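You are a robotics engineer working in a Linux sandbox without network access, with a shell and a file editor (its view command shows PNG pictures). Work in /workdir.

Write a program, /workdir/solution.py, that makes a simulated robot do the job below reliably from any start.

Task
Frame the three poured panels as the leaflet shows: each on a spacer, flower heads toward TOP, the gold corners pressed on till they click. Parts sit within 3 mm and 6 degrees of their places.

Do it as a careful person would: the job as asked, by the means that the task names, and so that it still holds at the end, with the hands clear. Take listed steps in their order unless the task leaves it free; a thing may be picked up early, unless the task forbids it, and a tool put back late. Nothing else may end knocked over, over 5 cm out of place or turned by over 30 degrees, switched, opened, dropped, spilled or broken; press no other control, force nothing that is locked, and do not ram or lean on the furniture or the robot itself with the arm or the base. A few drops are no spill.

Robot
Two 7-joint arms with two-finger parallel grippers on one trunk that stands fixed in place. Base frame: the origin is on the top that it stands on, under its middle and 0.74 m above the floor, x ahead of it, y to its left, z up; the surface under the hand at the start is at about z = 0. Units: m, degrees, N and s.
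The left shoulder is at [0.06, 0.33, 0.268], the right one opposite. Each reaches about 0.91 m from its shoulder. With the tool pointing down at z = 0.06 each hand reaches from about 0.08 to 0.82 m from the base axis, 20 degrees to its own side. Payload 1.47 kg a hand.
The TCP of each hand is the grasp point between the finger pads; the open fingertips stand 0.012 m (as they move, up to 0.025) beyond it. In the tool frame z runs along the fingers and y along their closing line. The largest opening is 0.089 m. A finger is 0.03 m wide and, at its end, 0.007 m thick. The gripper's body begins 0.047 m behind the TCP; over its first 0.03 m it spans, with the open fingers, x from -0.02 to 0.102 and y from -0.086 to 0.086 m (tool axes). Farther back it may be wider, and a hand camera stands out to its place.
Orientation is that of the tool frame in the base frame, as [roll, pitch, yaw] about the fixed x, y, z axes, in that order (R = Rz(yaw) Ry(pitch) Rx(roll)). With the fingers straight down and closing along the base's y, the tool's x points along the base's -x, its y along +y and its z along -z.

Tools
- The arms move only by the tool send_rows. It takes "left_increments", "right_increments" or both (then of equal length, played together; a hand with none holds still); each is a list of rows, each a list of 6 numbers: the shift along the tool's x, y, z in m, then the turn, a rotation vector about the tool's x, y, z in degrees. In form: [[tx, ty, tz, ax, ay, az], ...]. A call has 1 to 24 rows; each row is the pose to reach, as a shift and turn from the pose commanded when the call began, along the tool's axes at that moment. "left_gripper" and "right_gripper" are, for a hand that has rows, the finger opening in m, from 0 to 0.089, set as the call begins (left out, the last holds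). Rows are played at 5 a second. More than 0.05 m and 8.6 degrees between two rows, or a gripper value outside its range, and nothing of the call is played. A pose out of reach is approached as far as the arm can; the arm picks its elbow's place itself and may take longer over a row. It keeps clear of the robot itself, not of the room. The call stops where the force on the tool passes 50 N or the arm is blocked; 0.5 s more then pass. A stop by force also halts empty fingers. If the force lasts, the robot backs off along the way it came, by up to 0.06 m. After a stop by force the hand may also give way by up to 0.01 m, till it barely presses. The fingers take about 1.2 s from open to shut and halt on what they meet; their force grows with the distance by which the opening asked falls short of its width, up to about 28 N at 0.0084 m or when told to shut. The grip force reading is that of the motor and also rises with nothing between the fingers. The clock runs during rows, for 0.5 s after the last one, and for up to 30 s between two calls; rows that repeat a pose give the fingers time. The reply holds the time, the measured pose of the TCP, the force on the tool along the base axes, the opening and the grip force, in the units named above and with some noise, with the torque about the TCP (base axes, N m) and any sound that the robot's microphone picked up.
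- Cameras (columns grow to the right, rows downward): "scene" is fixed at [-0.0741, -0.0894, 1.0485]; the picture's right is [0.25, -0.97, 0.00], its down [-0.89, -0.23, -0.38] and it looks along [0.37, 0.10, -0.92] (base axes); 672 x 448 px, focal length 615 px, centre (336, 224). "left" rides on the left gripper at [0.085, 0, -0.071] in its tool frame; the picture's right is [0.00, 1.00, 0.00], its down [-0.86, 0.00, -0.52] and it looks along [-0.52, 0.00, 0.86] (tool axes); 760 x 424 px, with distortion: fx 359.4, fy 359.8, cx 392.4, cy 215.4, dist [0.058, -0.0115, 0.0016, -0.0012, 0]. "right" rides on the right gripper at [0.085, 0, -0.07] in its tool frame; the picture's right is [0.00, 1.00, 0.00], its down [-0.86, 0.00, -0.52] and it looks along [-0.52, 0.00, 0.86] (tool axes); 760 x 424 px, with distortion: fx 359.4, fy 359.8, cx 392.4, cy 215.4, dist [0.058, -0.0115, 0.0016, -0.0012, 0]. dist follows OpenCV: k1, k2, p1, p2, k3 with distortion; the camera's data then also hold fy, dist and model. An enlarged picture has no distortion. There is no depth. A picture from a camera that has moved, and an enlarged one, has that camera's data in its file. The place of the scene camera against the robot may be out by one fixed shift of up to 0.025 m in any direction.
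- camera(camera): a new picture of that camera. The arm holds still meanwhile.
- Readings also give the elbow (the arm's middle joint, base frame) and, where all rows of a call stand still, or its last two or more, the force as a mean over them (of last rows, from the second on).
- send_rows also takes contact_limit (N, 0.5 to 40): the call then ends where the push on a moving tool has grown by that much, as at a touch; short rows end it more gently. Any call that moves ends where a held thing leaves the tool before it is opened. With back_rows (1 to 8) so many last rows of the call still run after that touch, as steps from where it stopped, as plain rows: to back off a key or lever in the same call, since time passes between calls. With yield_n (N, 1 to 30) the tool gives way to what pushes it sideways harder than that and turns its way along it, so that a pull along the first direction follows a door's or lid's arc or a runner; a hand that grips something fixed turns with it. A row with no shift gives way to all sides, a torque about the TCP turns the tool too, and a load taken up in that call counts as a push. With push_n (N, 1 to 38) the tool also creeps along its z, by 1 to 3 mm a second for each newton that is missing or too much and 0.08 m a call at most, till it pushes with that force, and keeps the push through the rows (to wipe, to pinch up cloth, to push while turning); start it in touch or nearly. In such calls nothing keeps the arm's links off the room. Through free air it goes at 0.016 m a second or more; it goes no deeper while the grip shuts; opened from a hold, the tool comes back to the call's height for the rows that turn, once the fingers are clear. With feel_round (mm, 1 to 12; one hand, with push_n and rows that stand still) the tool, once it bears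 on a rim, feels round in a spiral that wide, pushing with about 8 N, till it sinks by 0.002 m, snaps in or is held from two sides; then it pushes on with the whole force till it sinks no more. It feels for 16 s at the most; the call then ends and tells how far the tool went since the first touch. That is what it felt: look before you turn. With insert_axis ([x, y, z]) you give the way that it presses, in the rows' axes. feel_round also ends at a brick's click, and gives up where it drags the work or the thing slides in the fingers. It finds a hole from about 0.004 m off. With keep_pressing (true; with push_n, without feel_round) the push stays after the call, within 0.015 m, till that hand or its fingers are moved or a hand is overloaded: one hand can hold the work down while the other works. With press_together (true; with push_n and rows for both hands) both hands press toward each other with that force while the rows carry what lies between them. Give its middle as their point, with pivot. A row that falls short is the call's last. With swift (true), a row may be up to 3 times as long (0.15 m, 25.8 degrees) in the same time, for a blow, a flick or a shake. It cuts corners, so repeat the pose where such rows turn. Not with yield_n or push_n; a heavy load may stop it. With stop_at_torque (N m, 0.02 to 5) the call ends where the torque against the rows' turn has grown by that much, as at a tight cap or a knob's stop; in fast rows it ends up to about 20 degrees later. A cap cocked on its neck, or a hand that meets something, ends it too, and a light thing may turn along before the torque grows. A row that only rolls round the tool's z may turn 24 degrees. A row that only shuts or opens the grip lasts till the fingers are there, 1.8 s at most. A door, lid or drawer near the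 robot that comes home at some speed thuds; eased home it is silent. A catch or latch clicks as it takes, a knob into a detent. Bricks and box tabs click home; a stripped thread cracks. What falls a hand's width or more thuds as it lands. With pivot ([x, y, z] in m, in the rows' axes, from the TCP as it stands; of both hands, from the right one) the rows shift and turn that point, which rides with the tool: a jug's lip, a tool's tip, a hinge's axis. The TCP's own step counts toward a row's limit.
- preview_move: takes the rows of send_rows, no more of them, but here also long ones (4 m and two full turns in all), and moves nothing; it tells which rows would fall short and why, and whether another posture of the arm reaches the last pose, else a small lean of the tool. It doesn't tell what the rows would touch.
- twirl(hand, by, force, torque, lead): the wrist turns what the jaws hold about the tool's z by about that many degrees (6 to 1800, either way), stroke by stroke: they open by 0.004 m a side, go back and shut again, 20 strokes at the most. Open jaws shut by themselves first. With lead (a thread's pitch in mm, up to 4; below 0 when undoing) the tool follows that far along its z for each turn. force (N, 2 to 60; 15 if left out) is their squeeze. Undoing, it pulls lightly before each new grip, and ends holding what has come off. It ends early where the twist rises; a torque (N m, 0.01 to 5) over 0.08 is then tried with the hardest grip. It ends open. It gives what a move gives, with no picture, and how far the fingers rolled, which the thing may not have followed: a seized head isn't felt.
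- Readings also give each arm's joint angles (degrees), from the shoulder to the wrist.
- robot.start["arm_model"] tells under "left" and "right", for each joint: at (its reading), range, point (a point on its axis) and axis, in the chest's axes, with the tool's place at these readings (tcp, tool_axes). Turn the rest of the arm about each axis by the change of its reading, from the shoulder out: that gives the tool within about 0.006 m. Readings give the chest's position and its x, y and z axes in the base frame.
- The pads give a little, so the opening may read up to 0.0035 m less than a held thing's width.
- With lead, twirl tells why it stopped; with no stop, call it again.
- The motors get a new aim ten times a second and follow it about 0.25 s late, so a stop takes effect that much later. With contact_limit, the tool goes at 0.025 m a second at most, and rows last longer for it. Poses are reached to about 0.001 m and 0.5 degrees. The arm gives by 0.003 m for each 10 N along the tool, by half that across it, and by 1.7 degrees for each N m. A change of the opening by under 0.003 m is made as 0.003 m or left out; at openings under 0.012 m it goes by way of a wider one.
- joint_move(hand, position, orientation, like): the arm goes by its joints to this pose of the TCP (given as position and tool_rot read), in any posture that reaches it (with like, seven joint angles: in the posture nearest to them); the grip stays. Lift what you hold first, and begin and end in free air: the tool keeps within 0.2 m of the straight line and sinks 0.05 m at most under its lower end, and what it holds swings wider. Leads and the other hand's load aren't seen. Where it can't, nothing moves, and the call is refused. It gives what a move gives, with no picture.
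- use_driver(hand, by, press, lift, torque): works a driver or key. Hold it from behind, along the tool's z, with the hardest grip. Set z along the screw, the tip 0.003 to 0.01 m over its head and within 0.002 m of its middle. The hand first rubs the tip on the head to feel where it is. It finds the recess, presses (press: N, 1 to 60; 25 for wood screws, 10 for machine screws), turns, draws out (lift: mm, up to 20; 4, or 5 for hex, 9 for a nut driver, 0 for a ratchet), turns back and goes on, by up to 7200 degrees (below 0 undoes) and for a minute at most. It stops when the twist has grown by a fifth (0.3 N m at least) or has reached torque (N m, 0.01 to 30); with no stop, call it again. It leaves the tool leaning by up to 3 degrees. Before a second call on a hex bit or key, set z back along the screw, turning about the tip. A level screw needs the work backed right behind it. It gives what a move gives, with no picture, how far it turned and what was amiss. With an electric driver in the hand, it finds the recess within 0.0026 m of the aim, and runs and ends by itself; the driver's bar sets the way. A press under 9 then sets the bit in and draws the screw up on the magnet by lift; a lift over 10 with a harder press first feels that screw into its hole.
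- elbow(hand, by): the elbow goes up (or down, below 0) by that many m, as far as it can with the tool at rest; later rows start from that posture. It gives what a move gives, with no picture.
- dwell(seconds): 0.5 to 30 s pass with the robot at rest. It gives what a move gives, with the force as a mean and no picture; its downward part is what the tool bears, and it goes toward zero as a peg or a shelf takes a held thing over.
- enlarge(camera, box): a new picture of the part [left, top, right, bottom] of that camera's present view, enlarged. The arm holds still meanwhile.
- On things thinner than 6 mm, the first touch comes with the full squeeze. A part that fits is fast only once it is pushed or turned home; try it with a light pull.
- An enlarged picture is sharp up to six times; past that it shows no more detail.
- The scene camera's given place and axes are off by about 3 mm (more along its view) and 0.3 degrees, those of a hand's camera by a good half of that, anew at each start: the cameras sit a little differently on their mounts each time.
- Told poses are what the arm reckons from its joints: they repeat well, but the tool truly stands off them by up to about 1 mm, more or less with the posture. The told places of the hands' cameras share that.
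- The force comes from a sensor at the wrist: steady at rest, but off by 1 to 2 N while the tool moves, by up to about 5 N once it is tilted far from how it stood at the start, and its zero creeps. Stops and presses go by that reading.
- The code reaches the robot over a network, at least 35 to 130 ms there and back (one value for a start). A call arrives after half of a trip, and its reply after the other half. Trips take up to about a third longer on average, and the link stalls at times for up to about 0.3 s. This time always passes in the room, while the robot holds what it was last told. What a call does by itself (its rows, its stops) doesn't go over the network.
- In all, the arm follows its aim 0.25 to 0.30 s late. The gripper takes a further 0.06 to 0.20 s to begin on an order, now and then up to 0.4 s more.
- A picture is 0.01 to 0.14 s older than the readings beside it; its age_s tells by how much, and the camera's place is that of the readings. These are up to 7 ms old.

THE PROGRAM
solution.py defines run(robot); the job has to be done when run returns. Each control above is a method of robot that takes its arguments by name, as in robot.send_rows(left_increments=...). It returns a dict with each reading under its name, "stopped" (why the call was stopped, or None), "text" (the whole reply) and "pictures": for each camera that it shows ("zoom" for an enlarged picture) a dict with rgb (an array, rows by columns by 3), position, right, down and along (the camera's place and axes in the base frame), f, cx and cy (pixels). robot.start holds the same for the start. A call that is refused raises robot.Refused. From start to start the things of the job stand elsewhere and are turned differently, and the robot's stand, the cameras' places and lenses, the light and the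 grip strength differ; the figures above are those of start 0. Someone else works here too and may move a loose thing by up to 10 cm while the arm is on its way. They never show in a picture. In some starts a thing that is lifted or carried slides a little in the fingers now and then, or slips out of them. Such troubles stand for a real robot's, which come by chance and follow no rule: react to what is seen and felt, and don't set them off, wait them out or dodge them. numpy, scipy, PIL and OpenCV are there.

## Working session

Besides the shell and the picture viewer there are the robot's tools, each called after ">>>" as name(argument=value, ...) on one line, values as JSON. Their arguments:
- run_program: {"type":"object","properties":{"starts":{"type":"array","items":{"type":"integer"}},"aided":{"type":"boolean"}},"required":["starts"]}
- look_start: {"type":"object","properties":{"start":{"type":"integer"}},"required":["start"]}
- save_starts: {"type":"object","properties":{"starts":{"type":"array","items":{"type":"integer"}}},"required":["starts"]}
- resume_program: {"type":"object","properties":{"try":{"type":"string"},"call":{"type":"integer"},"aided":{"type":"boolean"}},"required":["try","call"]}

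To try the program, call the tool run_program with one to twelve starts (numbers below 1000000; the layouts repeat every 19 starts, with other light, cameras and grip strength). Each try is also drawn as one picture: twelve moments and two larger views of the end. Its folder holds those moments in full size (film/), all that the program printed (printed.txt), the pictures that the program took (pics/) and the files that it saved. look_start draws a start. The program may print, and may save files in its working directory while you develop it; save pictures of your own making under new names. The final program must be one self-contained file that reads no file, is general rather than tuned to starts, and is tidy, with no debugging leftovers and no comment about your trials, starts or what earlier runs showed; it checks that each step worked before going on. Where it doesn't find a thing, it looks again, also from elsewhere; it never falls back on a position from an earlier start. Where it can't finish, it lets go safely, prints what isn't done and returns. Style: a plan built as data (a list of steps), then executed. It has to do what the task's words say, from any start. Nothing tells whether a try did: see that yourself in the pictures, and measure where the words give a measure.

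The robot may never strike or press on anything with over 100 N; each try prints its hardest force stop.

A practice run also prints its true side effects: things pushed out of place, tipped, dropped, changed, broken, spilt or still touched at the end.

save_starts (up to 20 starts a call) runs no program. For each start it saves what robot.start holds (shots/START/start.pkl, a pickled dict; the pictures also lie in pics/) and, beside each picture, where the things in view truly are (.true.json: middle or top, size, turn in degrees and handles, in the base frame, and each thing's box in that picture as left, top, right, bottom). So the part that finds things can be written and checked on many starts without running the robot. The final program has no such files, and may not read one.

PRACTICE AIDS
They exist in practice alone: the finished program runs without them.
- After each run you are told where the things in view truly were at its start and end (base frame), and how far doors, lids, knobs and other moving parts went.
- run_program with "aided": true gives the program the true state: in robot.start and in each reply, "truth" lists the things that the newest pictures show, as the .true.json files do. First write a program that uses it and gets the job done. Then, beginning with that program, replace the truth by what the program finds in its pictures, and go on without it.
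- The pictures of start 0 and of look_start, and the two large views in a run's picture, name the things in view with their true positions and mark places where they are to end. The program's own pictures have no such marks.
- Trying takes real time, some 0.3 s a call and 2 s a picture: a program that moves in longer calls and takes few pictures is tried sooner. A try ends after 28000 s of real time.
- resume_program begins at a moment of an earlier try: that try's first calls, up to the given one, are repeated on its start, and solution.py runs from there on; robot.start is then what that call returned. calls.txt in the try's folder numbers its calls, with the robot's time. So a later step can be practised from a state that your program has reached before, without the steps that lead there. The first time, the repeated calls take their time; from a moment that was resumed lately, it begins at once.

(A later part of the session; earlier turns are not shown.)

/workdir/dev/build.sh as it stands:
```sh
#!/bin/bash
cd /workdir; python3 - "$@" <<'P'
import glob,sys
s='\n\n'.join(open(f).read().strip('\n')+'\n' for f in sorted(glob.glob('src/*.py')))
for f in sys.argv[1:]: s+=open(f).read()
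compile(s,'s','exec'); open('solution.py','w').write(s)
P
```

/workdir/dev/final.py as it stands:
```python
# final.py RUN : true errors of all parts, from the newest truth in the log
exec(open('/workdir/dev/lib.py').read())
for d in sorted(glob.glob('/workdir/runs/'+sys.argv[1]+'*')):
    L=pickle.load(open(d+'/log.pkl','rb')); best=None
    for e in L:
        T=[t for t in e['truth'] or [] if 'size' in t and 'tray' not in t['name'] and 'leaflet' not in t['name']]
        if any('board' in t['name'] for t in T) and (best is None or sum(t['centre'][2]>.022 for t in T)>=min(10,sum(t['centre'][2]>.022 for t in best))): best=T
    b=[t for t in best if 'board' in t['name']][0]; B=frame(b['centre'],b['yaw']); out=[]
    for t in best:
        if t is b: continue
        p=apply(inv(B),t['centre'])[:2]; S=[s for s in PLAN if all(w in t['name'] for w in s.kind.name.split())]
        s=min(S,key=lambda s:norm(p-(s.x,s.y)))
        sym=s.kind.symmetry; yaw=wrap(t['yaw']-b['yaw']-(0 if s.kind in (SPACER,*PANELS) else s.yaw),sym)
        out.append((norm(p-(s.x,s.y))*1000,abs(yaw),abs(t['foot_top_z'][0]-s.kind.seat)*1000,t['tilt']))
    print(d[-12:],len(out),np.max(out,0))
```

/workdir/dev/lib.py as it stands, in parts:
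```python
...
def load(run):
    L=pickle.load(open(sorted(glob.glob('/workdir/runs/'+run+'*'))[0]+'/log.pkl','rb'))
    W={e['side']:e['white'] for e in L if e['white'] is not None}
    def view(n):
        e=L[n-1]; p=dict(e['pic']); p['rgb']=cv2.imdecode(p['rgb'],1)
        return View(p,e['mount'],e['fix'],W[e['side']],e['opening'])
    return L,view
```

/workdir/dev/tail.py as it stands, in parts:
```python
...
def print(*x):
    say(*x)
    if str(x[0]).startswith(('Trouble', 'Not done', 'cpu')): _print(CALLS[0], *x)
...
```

View /workdir/view/a.png

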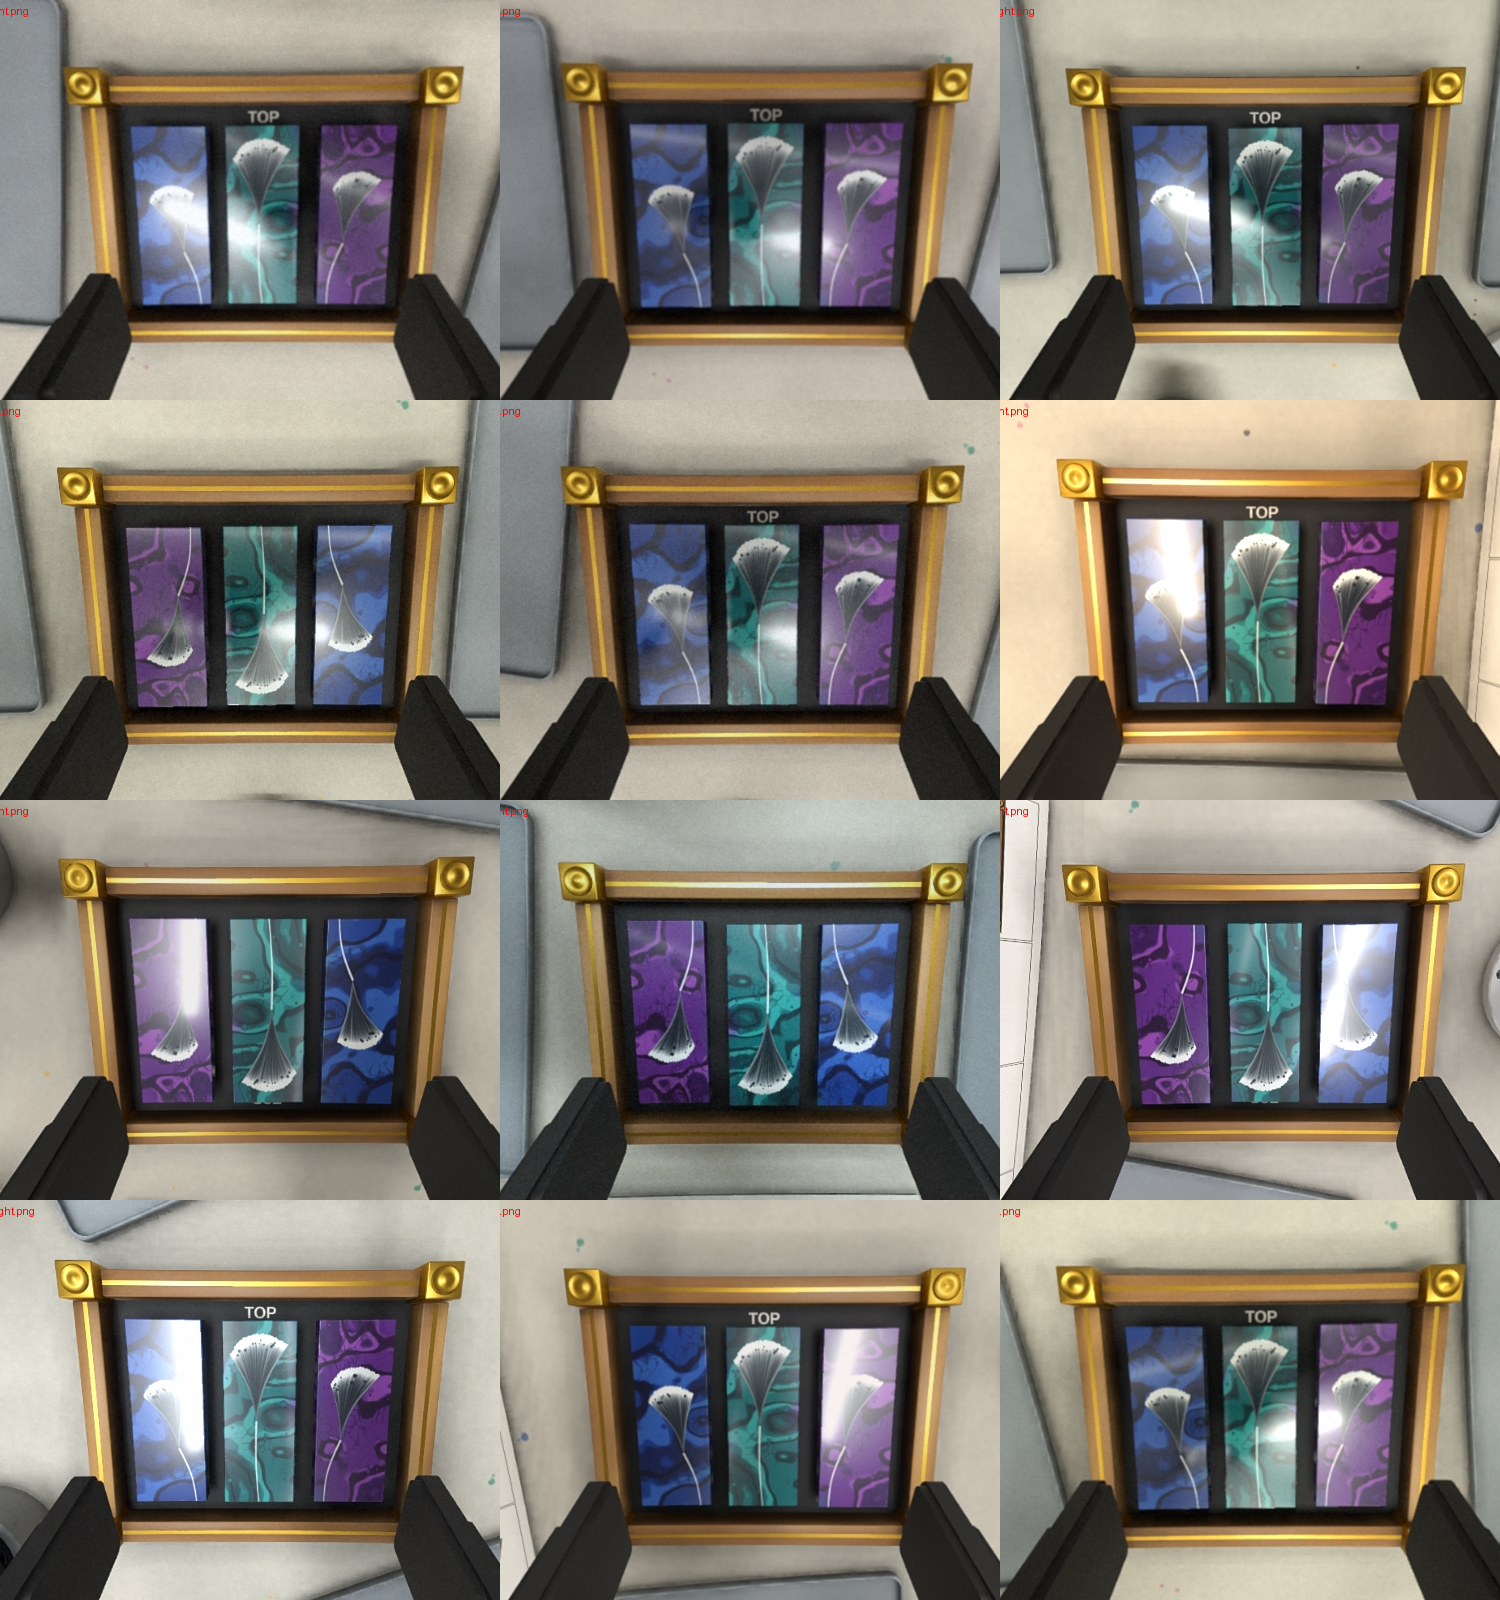

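```bash
cd /workdir && mkdir -p truth && cat > truth/032.txt <<'EOF'
200 B .302 -.077 -83; b .294 -.007 .028 -83; t .302 -.076 .028 -83; p .31 -.147 .028 -84; L .397 -.067 .024 -83; L .208 -.088 .024 96; S .288 .045 .024 -174; S .316 -.2 .024 -173; C .383 .057 .029 -83; C .222 -.21 .029 -84; C .411 -.189 .029 96; C .194 .035 .029 -174
201 B .302 .028 -89; b .301 .098 .028 -90; t .302 .029 .028 -90; p .303 -.042 .028 -90; L .207 .027 .024 90; L .397 .028 .024 -89; S .303 -.095 .024 -180; S .301 .151 .024 -180; C .398 -.095 .029 -90; C .206 .15 .029 0; C .396 .152 .029 -179; C .208 -.097 .029 0
202 B .227 -.092 -91; b .229 -.021 .028 -91; t .226 -.092 .028 -90; p .227 -.161 .028 -91; L .322 -.093 .024 -91; L .132 -.091 .024 89; S .229 .032 .024 179; S .226 -.215 .024 179; C .131 -.214 .029 89; C .324 .031 .029 179; C .134 .033 .029 -90
203 B .263 .002 89; b .262 -.068 .028 89; t .263 .001 .028 89; p .263 .072 .028 89; L .358 .001 .024 -91; L .168 .003 .024 -91; S .264 .125 .024 179; S .262 -.122 .024 179; C .359 .124 .029 0; C .166 -.12 .029 179; C .169 .127 .029 179; C .356 -.123 .029 180
204 B .268 .025 -80; b .256 .094 .028 -80; t .268 .026 .028 -80; p .281 -.045 .028 -80; L .174 .009 .024 100; L .361 .043 .024 100; S .29 -.096 .024 -170; S .246 .147 .024 -170; C .197 -.113 .029 11; C .339 .164 .029 10; C .384 -.079 .029 -80
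205 B .322 -.025 -1; b .252 -.024 .028 -1; t .321 -.025 .028 -1; p .392 -.027 .028 -1; L .321 -.121 .024 0; L .323 .07 .024 179; S .445 -.027 .024 89; S .199 -.024 .024 89; C .447 .068 .029 89; C .445 -.122 .029 179; C .2 .071 .029 -1; C .198 -.119 .029 -1
206 B .258 -.067 -171; b .327 -.056 .028 -171; t .259 -.067 .028 -171; p .189 -.077 .028 -171; L .272 -.161 .024 9; L .243 .027 .024 -171; S .38 -.047 .024 99; S .136 -.086 .024 99; C .395 -.141 .029 -81; C .121 .007 .029 100; C .151 -.18 .029 -81
207 B .309 -.272 -92; b .312 -.202 .028 -91; t .31 -.271 .028 -91; p .306 -.342 .028 -92; L .214 -.269 .024 -92; L .404 -.275 .024 88; S .305 -.395 .024 179; S .312 -.148 .024 178; C .217 -.146 .029 -2; C .407 -.151 .029 88; C .21 -.393 .029 -1; C .4 -.398 .029 88
208 B .3 -.271 9; b .23 -.281 .028 9; t .299 -.271 .028 9; p .369 -.259 .028 9; L .314 -.364 .024 9; L .285 -.176 .024 9; S .177 -.29 .024 99; S .422 -.251 .024 -81; C .163 -.196 .029 -171; C .407 -.158 .029 99; C .436 -.345 .029 -171
209 B .258 .024 -22; b .194 .051 .028 -22; t .258 .024 .028 -22; p .323 -.002 .028 -22; L .223 -.065 .024 158; L .294 .111 .024 158; S .373 -.023 .024 68; S .144 .07 .024 -112; C .108 -.018 .029 -112; C .179 .158 .029 -22; C .408 .066 .029 158; C .337 -.111 .029 158
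210 B .289 .033 175; b .36 .027 .028 175; t .291 .033 .028 175; p .219 .04 .028 175; L .297 .129 .024 175; L .282 -.062 .024 -5; S .166 .043 .024 -95; S .413 .024 .024 85; C .158 -.051 .029 -95; C .42 .118 .029 -95; C .174 .138 .029 175; C .405 -.071 .029 85
211 B .295 .061 -99; b .305 .13 .028 -99; t .294 .062 .028 -99; p .284 -.008 .028 -99; L .2 .075 .024 81; L .389 .046 .024 -99; S .314 .183 .024 171; S .275 -.061 .024 171; C .182 -.046 .029 171; C .369 -.076 .029 171; C .408 .168 .029 -9; C .22 .198 .029 -9
EOF
cat > dev/measure.py <<'EOF'
import sys,numpy as np
P={'b':([(-.071,0)],.028,0,360),'t':([(0,0)],.028,0,360),'p':([(.071,0)],.028,0,360),
'L':([(0,.095),(0,-.095)],.024,0,180),'S':([(.1235,0),(-.1235,0)],.024,90,180),
'C':([(i*.1235,j*.095) for i in(-1,1) for j in(-1,1)],.029,0,90)}
for l in open(sys.argv[1]):
    s,rest=l.split(' ',1); it=[x.split() for x in rest.split(';')]
    bx,by,ba=map(float,it[0][1:]); c,sn=np.cos(np.radians(ba)),np.sin(np.radians(ba))
    out=[];wa=0;wz=0
    for k,*v in it[1:]:
        x,y,z,a=map(float,v); d=np.array([c*(x-bx)+sn*(y-by),-sn*(x-bx)+c*(y-by)])
        pl,z0,a0,per=P[k]; e=min(np.hypot(*(d-q)) for q in np.array(pl))
        out.append(f'{k}{e*1000:.1f}'); wa=max(wa,abs((a-ba-a0+per/2)%per-per/2)); wz=max(wz,abs(z-z0))
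    print(s,' '.join(out),'| worst turn',wa,'worst z',round(wz*1000,1))
EOF
python3 dev/measure.py truth/032.txt; cat dev/tail.py | head -120; cat dev/show.sh
```

```text
200 b0.8 t1.0 p0.8 L1.7 L0.6 S1.2 S1.1 C1.8 C1.4 C1.1 C1.7 | worst turn 1.0 worst z 0
201 b1.0 t1.0 p1.0 L0.7 L1.7 S1.3 S1.3 C1.6 C1.2 C1.6 C1.2 | worst turn 1.0 worst z 0
202 b0.8 t1.0 p2.3 L0.7 L0.7 S0.5 S1.3 C1.2 C1.2 C0.2 | worst turn 1.0 worst z 0
203 b1.0 t1.0 p1.6 L0.7 L0.7 S1.3 S1.3 C1.2 C0.2 C1.2 C0.2 | worst turn 1.0 worst z 0
204 b1.0 t1.0 p0.7 L0.7 L1.6 S0.8 S0.7 C1.1 C1.4 C1.5 | worst turn 1.0 worst z 0
205 b1.0 t1.0 p1.2 L1.2 L0.7 S0.5 S1.3 C0.2 C1.2 C1.2 C1.6 | worst turn 1.0 worst z 0
206 b1.1 t1.0 p1.6 L0.9 L0.2 S0.7 S0.3 C0.5 C0.5 C0.2 | worst turn 1.0 worst z 0
207 b1.1 t1.4 p1.1 L0.3 L0.3 S0.5 S1.4 C1.6 C1.5 C0.9 C0.8 | worst turn 1.0 worst z 0
208 b1.1 t1.0 p1.4 L1.2 L1.2 S1.1 S0.7 C0.5 C0.2 C1.0 | worst turn 0 worst z 0
209 b1.9 t0.0 p1.0 L1.1 L1.2 S0.9 S0.6 C0.2 C0.4 C0.2 C0.7 | worst turn 0 worst z 0
210 b0.3 t2.0 p1.1 L1.4 L1.3 S0.8 S2.0 C0.3 C1.2 C0.5 C1.9 | worst turn 0 worst z 0
211 b1.6 t1.4 p1.1 L1.5 L0.2 S0.3 S0.7 C0.2 C0.5 C0.2 C0.5 | worst turn 0 worst z 0


# ---- development hooks
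import pickle, time
np.set_printoptions(precision=2, suppress=True, linewidth=200)
LOG = []; TRUTH = []; ROBOT = []
def near_truth(name, xy):
    T = [t for t in TRUTH if 'size' in t and all(w in t['name'] for w in name.split()) and 'tray' not in t['name']]
    return min(T, key=lambda t: norm(np.array(t['centre'][:2]) - xy)) if T else None
def against(name, pose, size, ref):
    c = apply(pose, (0, 0, size[2] / 2)); t = near_truth(name, c[:2])
    if t is None: return ''
    d = ref[:3, :3].T @ (c - t['centre']) * 1000
    return 'err %s yaw %.0f tilt %s z %s' % (d[:2].round(1), wrap(yaw_of(pose) - t['yaw'], 90), t['tilt'], t['foot_top_z'])
def dump(view, fits, tag):
    im = (np.clip(view.rgb, 0, 1) * 255).astype(np.uint8)[:, :, ::-1].copy()
    for f in fits:
        e = f.edges; er = e.errors(view, f.pose)
        for p, w, r in zip(view.project(apply(f.pose, e.points)), e.weights, er):
            cv2.circle(im, tuple(p.round().astype(int)), 1, (0, 255, 0) if w > 0 and abs(r) < 1.5 else (0, 0, 255), -1)
    cv2.imwrite('d%03d_%s.jpg' % (len(LOG), tag), im)
def mm(t): return np.r_[t[:3] * 1000, t[3:]].round(1)
OUT = []
def say(*x):
    OUT.append(' '.join(map(str, x))); open('log.txt', 'a').write(OUT[-1] + '\n')
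_print = print
def print(*x):
    say(*x)
    if str(x[0]).startswith(('Trouble', 'Not done', 'cpu')): _print(CALLS[0], *x)
def note(tag, hand, *a):
    p = lambda *x: say('%3d/%d %s %-6s' % (CALLS[0], len(LOG), hand.side[0].upper() if hand else ' ', tag), *x)
    F = lambda: np.array(REPLIES[-1][3][hand.side + '_ft_force']).round(0)
    if tag == 'calib': p(mm(a[0][:6]), np.array([f.share for f in a[1]]))
    elif tag == 'survey': p(a[0].board[:2, 3].round(3), round(yaw_of(a[0].board)), ' '.join('%s(%d,%d,%d)' % (q.kind.name[:3] + 'L' * (q.kind is LYING), *(q.pose[:2, 3] * 1000), yaw_of(q.pose)) for q in a[0].loose))
    elif tag == 'sight':
        k = a[1].kind
        p(k.name + ' L' * (k is LYING) + ' INV' * (k is INVERTED) + ' SIDE' * (k in SIDEWAYS.values()) + ' UP' * (k in UPTURNED.values()), (a[1].pose[:3, 3] * 1000).round(), '%.2f' % a[2], against(k.name, a[1].pose, k.size, hand.pose))
    elif tag == 'grip': p('%.1f' % (hand.opening * 1000))
    elif tag == 'hover':
        view, held = a
        p(hand.load.kind.name[:6], mm(twist_of(inv(view.tool @ hand.load.pose) @ held.pose))[[0, 1, 2, 4, 5]], held.count, '%.2f' % held.share, against(hand.load.kind.name, held.pose, hand.load.kind.size, hand.pose).split(' z ')[0])
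    elif tag == 'board': p(*((mm(twist_of(inv(a[2]) @ a[1].pose))[[0, 1, 5]], a[1].count, '%.2f' % a[1].share) if a[1] else ('NONE',)))
    elif tag == 'whole': p(*[(mm(twist_of(inv(a[2]) @ f.pose))[[0, 1, 5]].tolist(), f.count, round(f.share, 2)) for f in a[1]])
    elif tag in ('down', 'press', 'circle'):
        d = hand.pose[:3, 3] - a[0][:3]; p((d * 1000).round(1), 'lean %d' % round(a[0][4]), 'F', F(), REPLIES[-1][3]['text'].partition('heard:')[2][:30])
    elif tag == 'enter': p(mm(twist_of(inv(a[0]) @ hand.pose @ hand.load.pose)), 'F', F(), 'STOP' * bool(hand.stopped))
    elif tag == 'check':
        view, found, error, step = a
        p(step.kind.name[:6], mm(twist_of(error))[[0, 1, 5]], found.count, '%.2f' % found.share)
    elif tag in ('set', 'bump'): p((a[0] * 1000).round(1), *[str(x)[:40] for x in a[1:]])
    else: p(*a)
CALLS = [0]; REPLIES = []; STATES = {}
class Spy:
    def __init__(s, r): s.r = r; s.start = r.start; s.Refused = r.Refused
    def __getattr__(s, n):
        f = getattr(s.r, n)
        def g(**k):
            CALLS[0] += 1
            try: r = f(**k)
            except s.r.Refused as e:
                print('    REFUSED', CALLS[0], n, k.get('hand'), np.array(k.get('position', [0])).round(2), np.array(k.get('orientation', [0])).round(), str(e)[:100]); raise
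            REPLIES.append((CALLS[0], n, k, {a: b for a, b in r.items() if a != 'pictures'}, list(r.get('pictures') or {})))
            if n == 'camera':
                TRUTH[:] = r.get('truth') or []
                h = [h for h in HANDS if h.side == k['camera']][0]
                pic = dict(r['pictures'][k['camera']])
                LOG.append(dict(pic=pic, side=h.side, mount=h.mount, fix=h.mount_fix, white=h.white, opening=h.opening, truth=r.get('truth'), load=h.load and (h.load.kind.name, h.load.pose.copy())))
            if n == 'preview_move' and 'no clear' in r['text']: print('    preview', r['text'][:95].replace('\n', ' '))
            if n in ('send_rows', 'joint_move'):
                if r['stopped'] and 'as much as' not in r['stopped'] and 'feel_round' not in k: print('    STOP', CALLS[0], n, r['stopped'][:200])
                if 'heard' in r['text'] and 'feel_round' not in k: print('    HEARD', CALLS[0], [l for l in r['text'].split('\n') if 'heard' in l])
            return r
        return g
HANDS = []
_init = Hand.__init__
def _hand(s, *a): _init(s, *a); HANDS.append(s)
Hand.__init__ = _hand
ALLK = [SPACER, *PANELS, CORNER, LYING, *MOULDINGS, INVERTED, CROSSWISE, *SIDEWAYS.values(), *UPTURNED.values()]
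def freeze(job):
    return dict(board=job.board.tolist(), spare=job.spare_room.tolist(), done=[PLAN.index(s) for s in job.done], put=[PLAN.index(s) for s in job.put_in], loose=[(ALLK.index(p.kind), p.pose.tolist()) for p in job.loose],
                hands=[(h.mount_fix.tolist(), h.white.tolist(), h.mount.tolist(), h.aim.tolist()) for h in job.hands])
def thaw(robot, d):
    dummy = dict(right=[1, 0, 0], down=[0, 1, 0], along=[0, 0, 1], position=[0, 0, 0]); robot.start = dict(robot.start, pictures=dict(left=dummy, right=dummy))
    job = Job(robot); job.uncalibrated = []; job.board = np.array(d['board']); job.spare_room = np.array(d['spare']); job.done = [PLAN[i] for i in d['done']]; job.put_in = [PLAN[i] for i in d.get('put', d['done'])]
    job.loose = [Part(ALLK[k], np.array(p)) for k, p in d['loose']]
    for h, v in zip(job.hands, d['hands']): h.mount_fix, h.white, h.mount, h.aim = map(np.array, v)
    return job
_do = Job.do
def do(job, step):
    STATES[CALLS[0]] = freeze(job); print('---- call', CALLS[0], 'step', PLAN.index(step), step.kind.name)
    return _do(job, step)
Job.do = do
_run = run
def run(robot):
    t0 = time.process_time()
    try: _run(Spy(robot))
    finally:
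        for e in LOG: e['pic']['rgb'] = cv2.imencode('.png', e['pic']['rgb'])[1]
        pickle.dump(LOG, open('log.pkl', 'wb')); pickle.dump((REPLIES, STATES), open('calls.pkl', 'wb')); print('cpu %.0f calls %d pics %d' % (time.process_time() - t0, CALLS[0], len(LOG)))
#!/bin/bash
# show.sh RUN [pattern]
for d in /workdir/runs/$1*; do echo "== ${d##*/}"; grep -E "${2:-Trouble|Not done|STOP |HEARD.*(pop|thud)|REFUSED|bump|grip|drag|Error|cpu|NONE}" $d/log.txt | cut -c1-${3:-170}; done
```

```bash
cd /workdir && python3 dev/final.py 031 2>&1 | tail -14 | cut -c1-220; python3 - <<'EOF'
import glob,os,json
fs=sorted(glob.glob('/workdir/runs/032_start202/pics/*.json'),key=lambda f:int(os.path.basename(f).split('_')[0]))
print(' '.join('%s(%d,%d,%d)'%(os.path.basename(f)[:-5].replace('_left','L').replace('_right','R'),*[round(v*1000) for v in json.load(open(f))['position']]) for f in fs))
EOF
```

```text
031_start112 14 [1.56 1.   0.   0.  ]
031_start132 14 [1.13 0.   0.   0.  ]
031_start151 14 [1.52 1.   0.   0.  ]
/031_start84 14 [2.11 1.   0.   0.  ]
/031_start85 14 [2.01 0.   0.   0.  ]
/031_start86 14 [1.51 1.   0.   0.  ]
/031_start87 14 [2.24 1.   0.   0.  ]
/031_start89 14 [2. 0. 0. 0.]
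/031_start90 14 [1.14 1.   0.   0.  ]
/031_start91 13 [2. 1. 0. 0.]
/031_start92 14 [2.39 1.   0.   0.  ]
/031_start98 13 [1.44 0.   0.   0.  ]
000L(429,45,341) 000_scene(-554,1096,1069) 000R(314,-383,350) 013R(300,-649,356) 017R(300,-470,355) 022R(300,-290,356) 027R(300,-109,355) 034L(300,428,355) 039L(301,249,356) 044L(300,69,356) 049L(155,-86,286) 054L(229,-149,285) 059L(247,-54,285) 073R(233,-143,286) 078R(237,-47,285) 083R(151,-92,286) 090R(223,-490,224) 107R(286,-18,170) 118R(200,-24,232) 134R(225,-407,224) 150R(336,-86,170) 161R(205,-95,232) 176R(226,-323,224) 191R(317,-158,149) 201R(210,-166,231) 216R(392,-493,228) 229R(286,-18,170) 237R(215,-23,244) 250R(395,-323,228) 262R(291,-88,171) 270R(221,-94,243) 282R(394,-406,228) 294R(296,-159,170) 304R(196,-167,244) 326L(409,130,210) 340L(189,26,182) 354L(104,22,218) 378R(240,116,211) 397R(302,-406,211) 400R(303,-528,115) 418R(303,-406,210) 431R(291,119,182) 438R(295,33,218) 454R(482,240,211) 479R(302,-408,211) 482R(303,-528,116) 501R(302,-407,210) 514R(113,-108,144) 525R(121,-225,218) 542R(335,140,211) 564R(302,-407,211) 567R(304,-528,116) 585R(303,-405,210) 595R(395,-207,183) 604R(310,-213,218) 621L(314,324,242) 636L(272,33,178) 652L(309,-145,250) 667L(258,275,241) 684L(148,-224,178) 694L(148,-228,176) 711L(150,-236,167) 727R(341,-605,356) 731R(340,-425,356) 736R(340,-245,356) 740R(340,-64,355) 748L(341,473,356) 752L(341,294,356) 756L(341,114,356) 766R(285,-90,306) 780L(257,278,241) 797L(155,-217,178) 809L(132,-146,249) 828L(285,227,232) 840L(328,5,178) 850L(330,6,177) 860L(343,6,160) 871L(354,5,142) 891R(270,-694,356) 895R(270,-514,356) 899R(270,-335,356) 903R(270,-155,356) 912L(271,384,356) 917L(271,204,356) 921L(271,24,356) 923L(242,-116,305) 928L(288,230,232) 940L(328,6,178) 950L(330,6,177) 960L(343,6,161) 971L(354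,6,143) 992R(300,-650,356) 996R(300,-469,355) 1000R(300,-290,356) 1004R(300,-109,356) 1011L(300,429,355) 1015L(301,249,356) 1020L(301,69,356) 1030R(281,-92,306) 1040L(289,230,232) 1052L(326,6,178) 1062L(329,6,177) 1073L(344,6,165) 1083L(355,6,151) 1104R(340,-604,356) 1108R(340,-424,356) 1112R(340,-244,356) 1116R(340,-65,356) 1124L(341,473,356) 1128L(341,294,356) 1132L(341,114,356) 1138L(213,-188,306) 1143L(285,230,232) 1155L(328,6,177) 1165L(329,5,177) 1177L(255,31,241) 1192L(341,182,232) 1206L(327,-191,178) 1216L(331,-192,177) 1226L(344,-192,164) 1242L(226,-216,240) 1265R(284,-93,306) 1278L(136,33,218) 1299R(131,-213,218)
```

```bash
cd /workdir && cat > dev/grid.py <<'EOF'
import sys,glob,os
from PIL import Image, ImageDraw
r=sys.argv[1]; ims=[]
for n in sys.argv[2:]:
    f=glob.glob(f'{r}/pics/{int(n):03d}_*.png')[0]
    im=Image.open(f).convert('RGB'); ImageDraw.Draw(im).text((5,5),os.path.basename(f),fill=(255,0,0)); ims.append(im)
W,H=ims[0].size; c=2; out=Image.new('RGB',(W*c,H*((len(ims)+1)//2)))
for i,im in enumerate(ims): out.paste(im,((i%c)*W,(i//c)*H))
out.save('view/a.png')
EOF
rm -f view/a.png; python3 dev/grid.py runs/032_start202 684 694 711 797 840 850 860 871; sed -n '680,716p' runs/032_start202/calls.txt | tr '\n' ';' | cut -c1-1500
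```

```text
680 1078.1 s joint_move;681 1078.2 s camera;682 1079.4 s joint_move;683 1080.8 s joint_move;684 1082.4 s joint_move;685 1083.9 s joint_move;686 1084.9 s joint_move;687 1086.5 s send_rows;688 1088.1 s joint_move;689 1088.3 s camera;690 1089.8 s joint_move;691 1091.2 s joint_move;692 1092.5 s joint_move;693 1092.7 s camera;694 1094.0 s joint_move;695 1095.7 s joint_move;696 1096.8 s joint_move;697 1096.9 s camera;698 1099.1 s joint_move;699 1100.8 s joint_move;700 1102.4 s joint_move;701 1103.4 s joint_move;702 1104.4 s joint_move;703 1106.3 s joint_move;704 1108.5 s joint_move;705 1110.7 s joint_move;706 1112.0 s joint_move;707 1112.2 s camera;708 1115.8 s joint_move;709 1117.9 s joint_move;710 1120.1 s joint_move;711 1122.1 s joint_move;712 1123.1 s joint_move;713 1123.2 s preview_move;714 1123.3 s preview_move;715 1123.4 s preview_move;716 1124.5 s joint_move;
```

View /workdir/view/a.png

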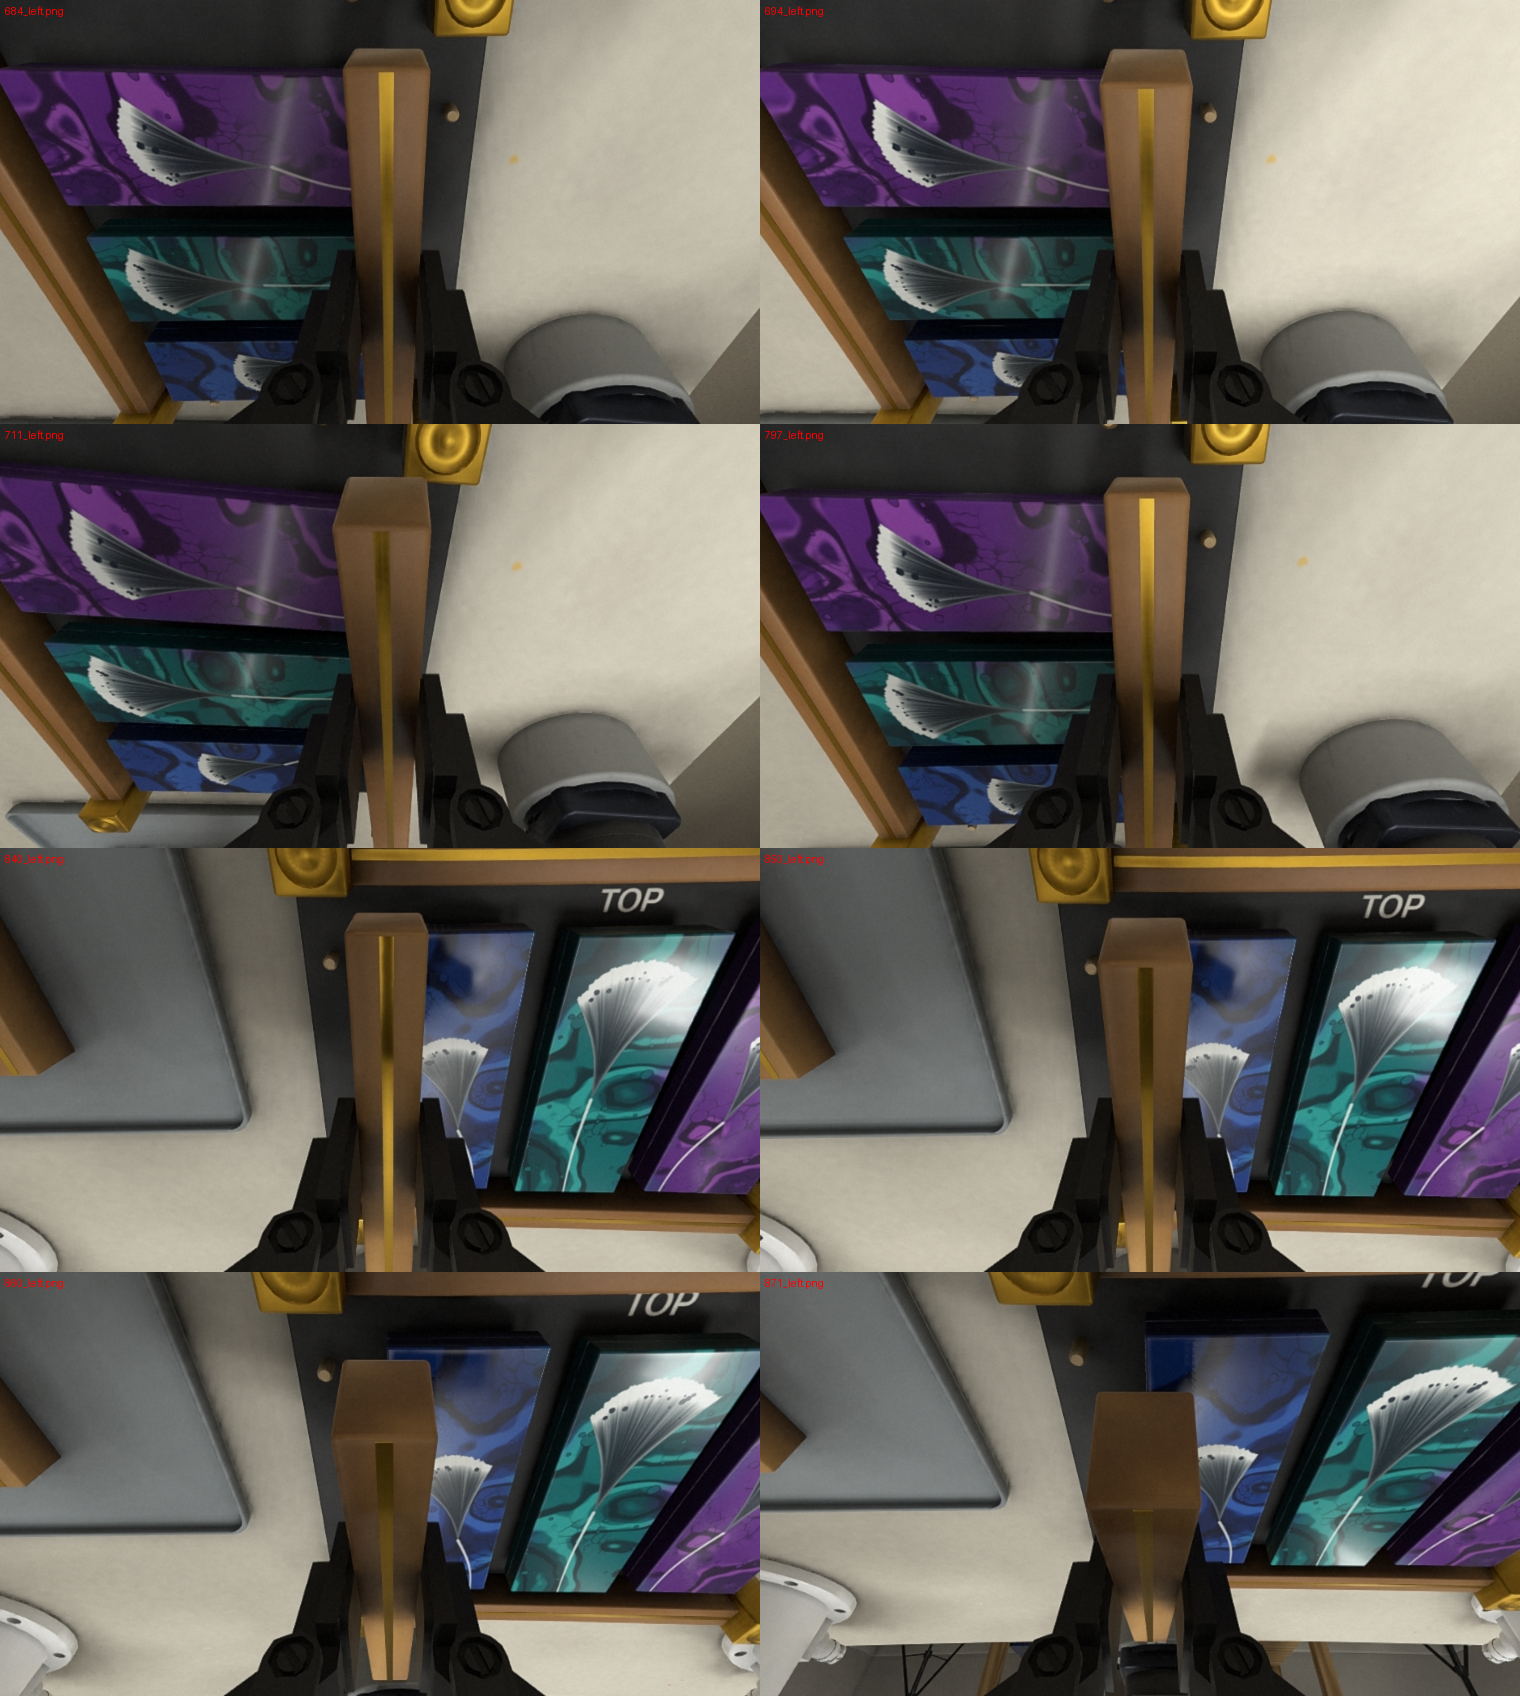

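```bash
cd /workdir && cp solution.py /workdir/dev/final_032.py && dev/build.sh dev/tail.py && wc -l solution.py
```

```text
1647 solution.py
```

>>> run_program(starts=[202,205,209], aided=true)

```text
start 202: the program ran to its end; ended at 1594 s after 1054 calls; force stops 0; side effects: none; picture: runs/033_start202/film.png
truly, at the start (base frame, m): backing board middle [0.206, -0.094, 0.012], turned -86.0 degrees; spacer block middle [0.224, -0.321, 0.011], turned -90.0 degrees; blue canvas panel middle [0.376, -0.492, 0.012], turned -90.0 degrees; spacer block middle [0.224, -0.406, 0.011], turned -90.0 degrees; teal canvas panel middle [0.377, -0.322, 0.012], turned -90.0 degrees; spacer block middle [0.223, -0.491, 0.011], turned -90.0 degrees; purple canvas panel middle [0.377, -0.407, 0.012], turned -90.0 degrees; long moulding middle [0.312, 0.325, 0.016], turned -180.0 degrees; long moulding middle [0.312, 0.277, 0.016], turned -180.0 degrees; short moulding middle [0.312, 0.229, 0.016], turned -180.0 degrees; short moulding middle [0.312, 0.181, 0.016], turned -180.0 degrees; corner block middle [0.481, 0.242, 0.012], turned -12.0 degrees; corner block middle [0.332, 0.142, 0.016], turned -25.0 degrees; corner block middle [0.402, 0.128, 0.021], turned -90.0 degrees; panel tray middle [0.309, -0.407, 0.006], turned -90.0 degrees; triptych leaflet middle [0.591, -0.184, 0.133], turned -93.0 degrees
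truly, at the end (base frame, m): backing board middle [0.209, -0.094, 0.012], turned -87.0 degrees; blue canvas panel middle [0.205, -0.024, 0.028], turned -87.0 degrees; teal canvas panel middle [0.209, -0.093, 0.028], turned -87.0 degrees; purple canvas panel middle [0.213, -0.164, 0.028], turned -87.0 degrees; long moulding middle [0.304, -0.088, 0.024], turned -87.0 degrees; long moulding middle [0.115, -0.099, 0.024], turned 93.0 degrees; short moulding middle [0.203, 0.029, 0.024], turned -177.0 degrees; short moulding middle [0.215, -0.217, 0.024], turned -177.0 degrees; corner block middle [0.121, -0.222, 0.029], turned 93.0 degrees; corner block middle [0.311, -0.212, 0.029], turned 93.0 degrees; corner block middle [0.107, 0.024, 0.029], turned -86.0 degrees; yellow t-shirt middle [0.265, 0.505, 0.022], its own corners (two of the hem, then the upper outer ends) [[0.315, 0.529, 0.003], [0.261, 0.499, 0.002], [0.232, 0.567, 0.001], [0.309, 0.39, 0.001]], the middle of its top edge [0.219, 0.47, 0.002], 22% lying open; panel tray middle [0.309, -0.407, 0.006], turned -90.0 degrees
684 Trouble: the long moulding won't go home.
838 Trouble: the short moulding won't go home.
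1054 cpu 34 calls 1054 pics 97

start 205: the program ran to its end; ended at 1263 s after 841 calls; force stops 0; side effects: none; picture: runs/033_start205/film.png
truly, at the start (base frame, m): backing board middle [0.323, -0.026, 0.012], turned -1.0 degrees; spacer block middle [0.237, -0.213, 0.011], turned -93.0 degrees; blue canvas panel middle [0.382, -0.39, 0.012], turned -93.0 degrees; spacer block middle [0.233, -0.298, 0.011], turned -93.0 degrees; teal canvas panel middle [0.39, -0.22, 0.012], turned -93.0 degrees; spacer block middle [0.229, -0.383, 0.011], turned -93.0 degrees; purple canvas panel middle [0.386, -0.305, 0.012], turned -93.0 degrees; long moulding middle [0.312, 0.425, 0.016], turned -180.0 degrees; long moulding middle [0.312, 0.377, 0.016], turned -180.0 degrees; short moulding middle [0.312, 0.329, 0.016], turned -180.0 degrees; short moulding middle [0.312, 0.281, 0.016], turned -180.0 degrees; corner block middle [0.485, 0.311, 0.012], turned -143.0 degrees; corner block middle [0.423, 0.304, 0.016], turned 86.0 degrees; corner block middle [0.304, 0.221, 0.016], turned -131.0 degrees; corner block middle [0.351, 0.213, 0.016], turned -25.0 degrees; triptych leaflet middle [0.594, 0.016, 0.133], turned -89.0 degrees
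truly, at the end (base frame, m): backing board middle [0.322, -0.025, 0.012], turned -1.0 degrees; blue canvas panel middle [0.251, -0.023, 0.028], turned -1.0 degrees; teal canvas panel middle [0.321, -0.025, 0.028], turned -1.0 degrees; purple canvas panel middle [0.392, -0.027, 0.028], turned -1.0 degrees; long moulding middle [0.321, -0.121, 0.024], turned -1.0 degrees; long moulding middle [0.323, 0.069, 0.024], turned 179.0 degrees; short moulding middle [0.445, -0.027, 0.024], turned 89.0 degrees; short moulding middle [0.198, -0.024, 0.024], turned 89.0 degrees; corner block middle [0.447, 0.068, 0.029], turned 179.0 degrees; corner block middle [0.444, -0.122, 0.029], turned 180.0 degrees; corner block middle [0.2, 0.071, 0.029], turned -1.0 degrees; corner block middle [0.197, -0.119, 0.029], turned 0.0 degrees; yellow t-shirt middle [0.265, 0.605, 0.022], its own corners (two of the hem, then the upper outer ends) [[0.315, 0.629, 0.003], [0.261, 0.599, 0.002], [0.232, 0.667, 0.001], [0.309, 0.49, 0.001]], the middle of its top edge [0.219, 0.57, 0.002], 22% lying open; moulding tray middle [0.312, 0.325, 0.006], turned -90.0 degrees; panel tray middle [0.318, -0.302, 0.006], turned -93.0 degrees
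150 Trouble: the spacer slipped out of the fingers.
841 cpu 31 calls 841 pics 81

start 209: the program ran to its end; ended at 1421 s after 901 calls; force stops 0; side effects: none; picture: runs/033_start209/film.png
truly, at the start (base frame, m): backing board middle [0.256, 0.023, 0.012], turned -22.0 degrees; spacer block middle [0.234, -0.212, 0.011], turned -90.0 degrees; blue canvas panel middle [0.388, -0.382, 0.012], turned -90.0 degrees; spacer block middle [0.234, -0.297, 0.011], turned -90.0 degrees; teal canvas panel middle [0.387, -0.212, 0.012], turned -90.0 degrees; purple canvas panel middle [0.387, -0.297, 0.012], turned -90.0 degrees; long moulding middle [0.312, 0.425, 0.016], turned -180.0 degrees; long moulding middle [0.312, 0.377, 0.016], turned -180.0 degrees; short moulding middle [0.312, 0.329, 0.016], turned -180.0 degrees; short moulding middle [0.312, 0.281, 0.016], turned -180.0 degrees; corner block middle [0.336, 0.208, 0.016], turned 166.0 degrees; corner block middle [0.293, 0.219, 0.016], turned -93.0 degrees; corner block middle [0.466, 0.23, 0.012], turned -179.0 degrees; corner block middle [0.424, 0.211, 0.016], turned 162.0 degrees; triptych leaflet middle [0.601, 0.029, 0.133], turned -91.0 degrees; panel tray middle [0.319, -0.297, 0.006], turned -90.0 degrees
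truly, at the end (base frame, m): backing board middle [0.258, 0.023, 0.012], turned -22.0 degrees; blue canvas panel middle [0.193, 0.049, 0.028], turned -22.0 degrees; teal canvas panel middle [0.257, 0.024, 0.028], turned -22.0 degrees; purple canvas panel middle [0.323, -0.002, 0.028], turned -22.0 degrees; long moulding middle [0.223, -0.066, 0.024], turned 158.0 degrees; long moulding middle [0.293, 0.111, 0.024], turned 158.0 degrees; short moulding middle [0.373, -0.023, 0.024], turned 68.0 degrees; short moulding middle [0.143, 0.069, 0.024], turned -112.0 degrees; corner block middle [0.108, -0.019, 0.029], turned -112.0 degrees; corner block middle [0.178, 0.157, 0.029], turned -22.0 degrees; corner block middle [0.337, -0.111, 0.029], turned 158.0 degrees; corner block middle [0.408, 0.066, 0.029], turned 158.0 degrees; yellow t-shirt middle [0.265, 0.605, 0.022], its own corners (two of the hem, then the upper outer ends) [[0.315, 0.629, 0.003], [0.261, 0.599, 0.002], [0.232, 0.667, 0.001], [0.309, 0.49, 0.001]], the middle of its top edge [0.219, 0.57, 0.002], 22% lying open; moulding tray middle [0.312, 0.325, 0.006], turned -90.0 degrees; panel tray middle [0.319, -0.297, 0.006], turned -90.0 degrees
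77 Trouble: the fingers can't get round the spacer.
901 cpu 31 calls 901 pics 82
```

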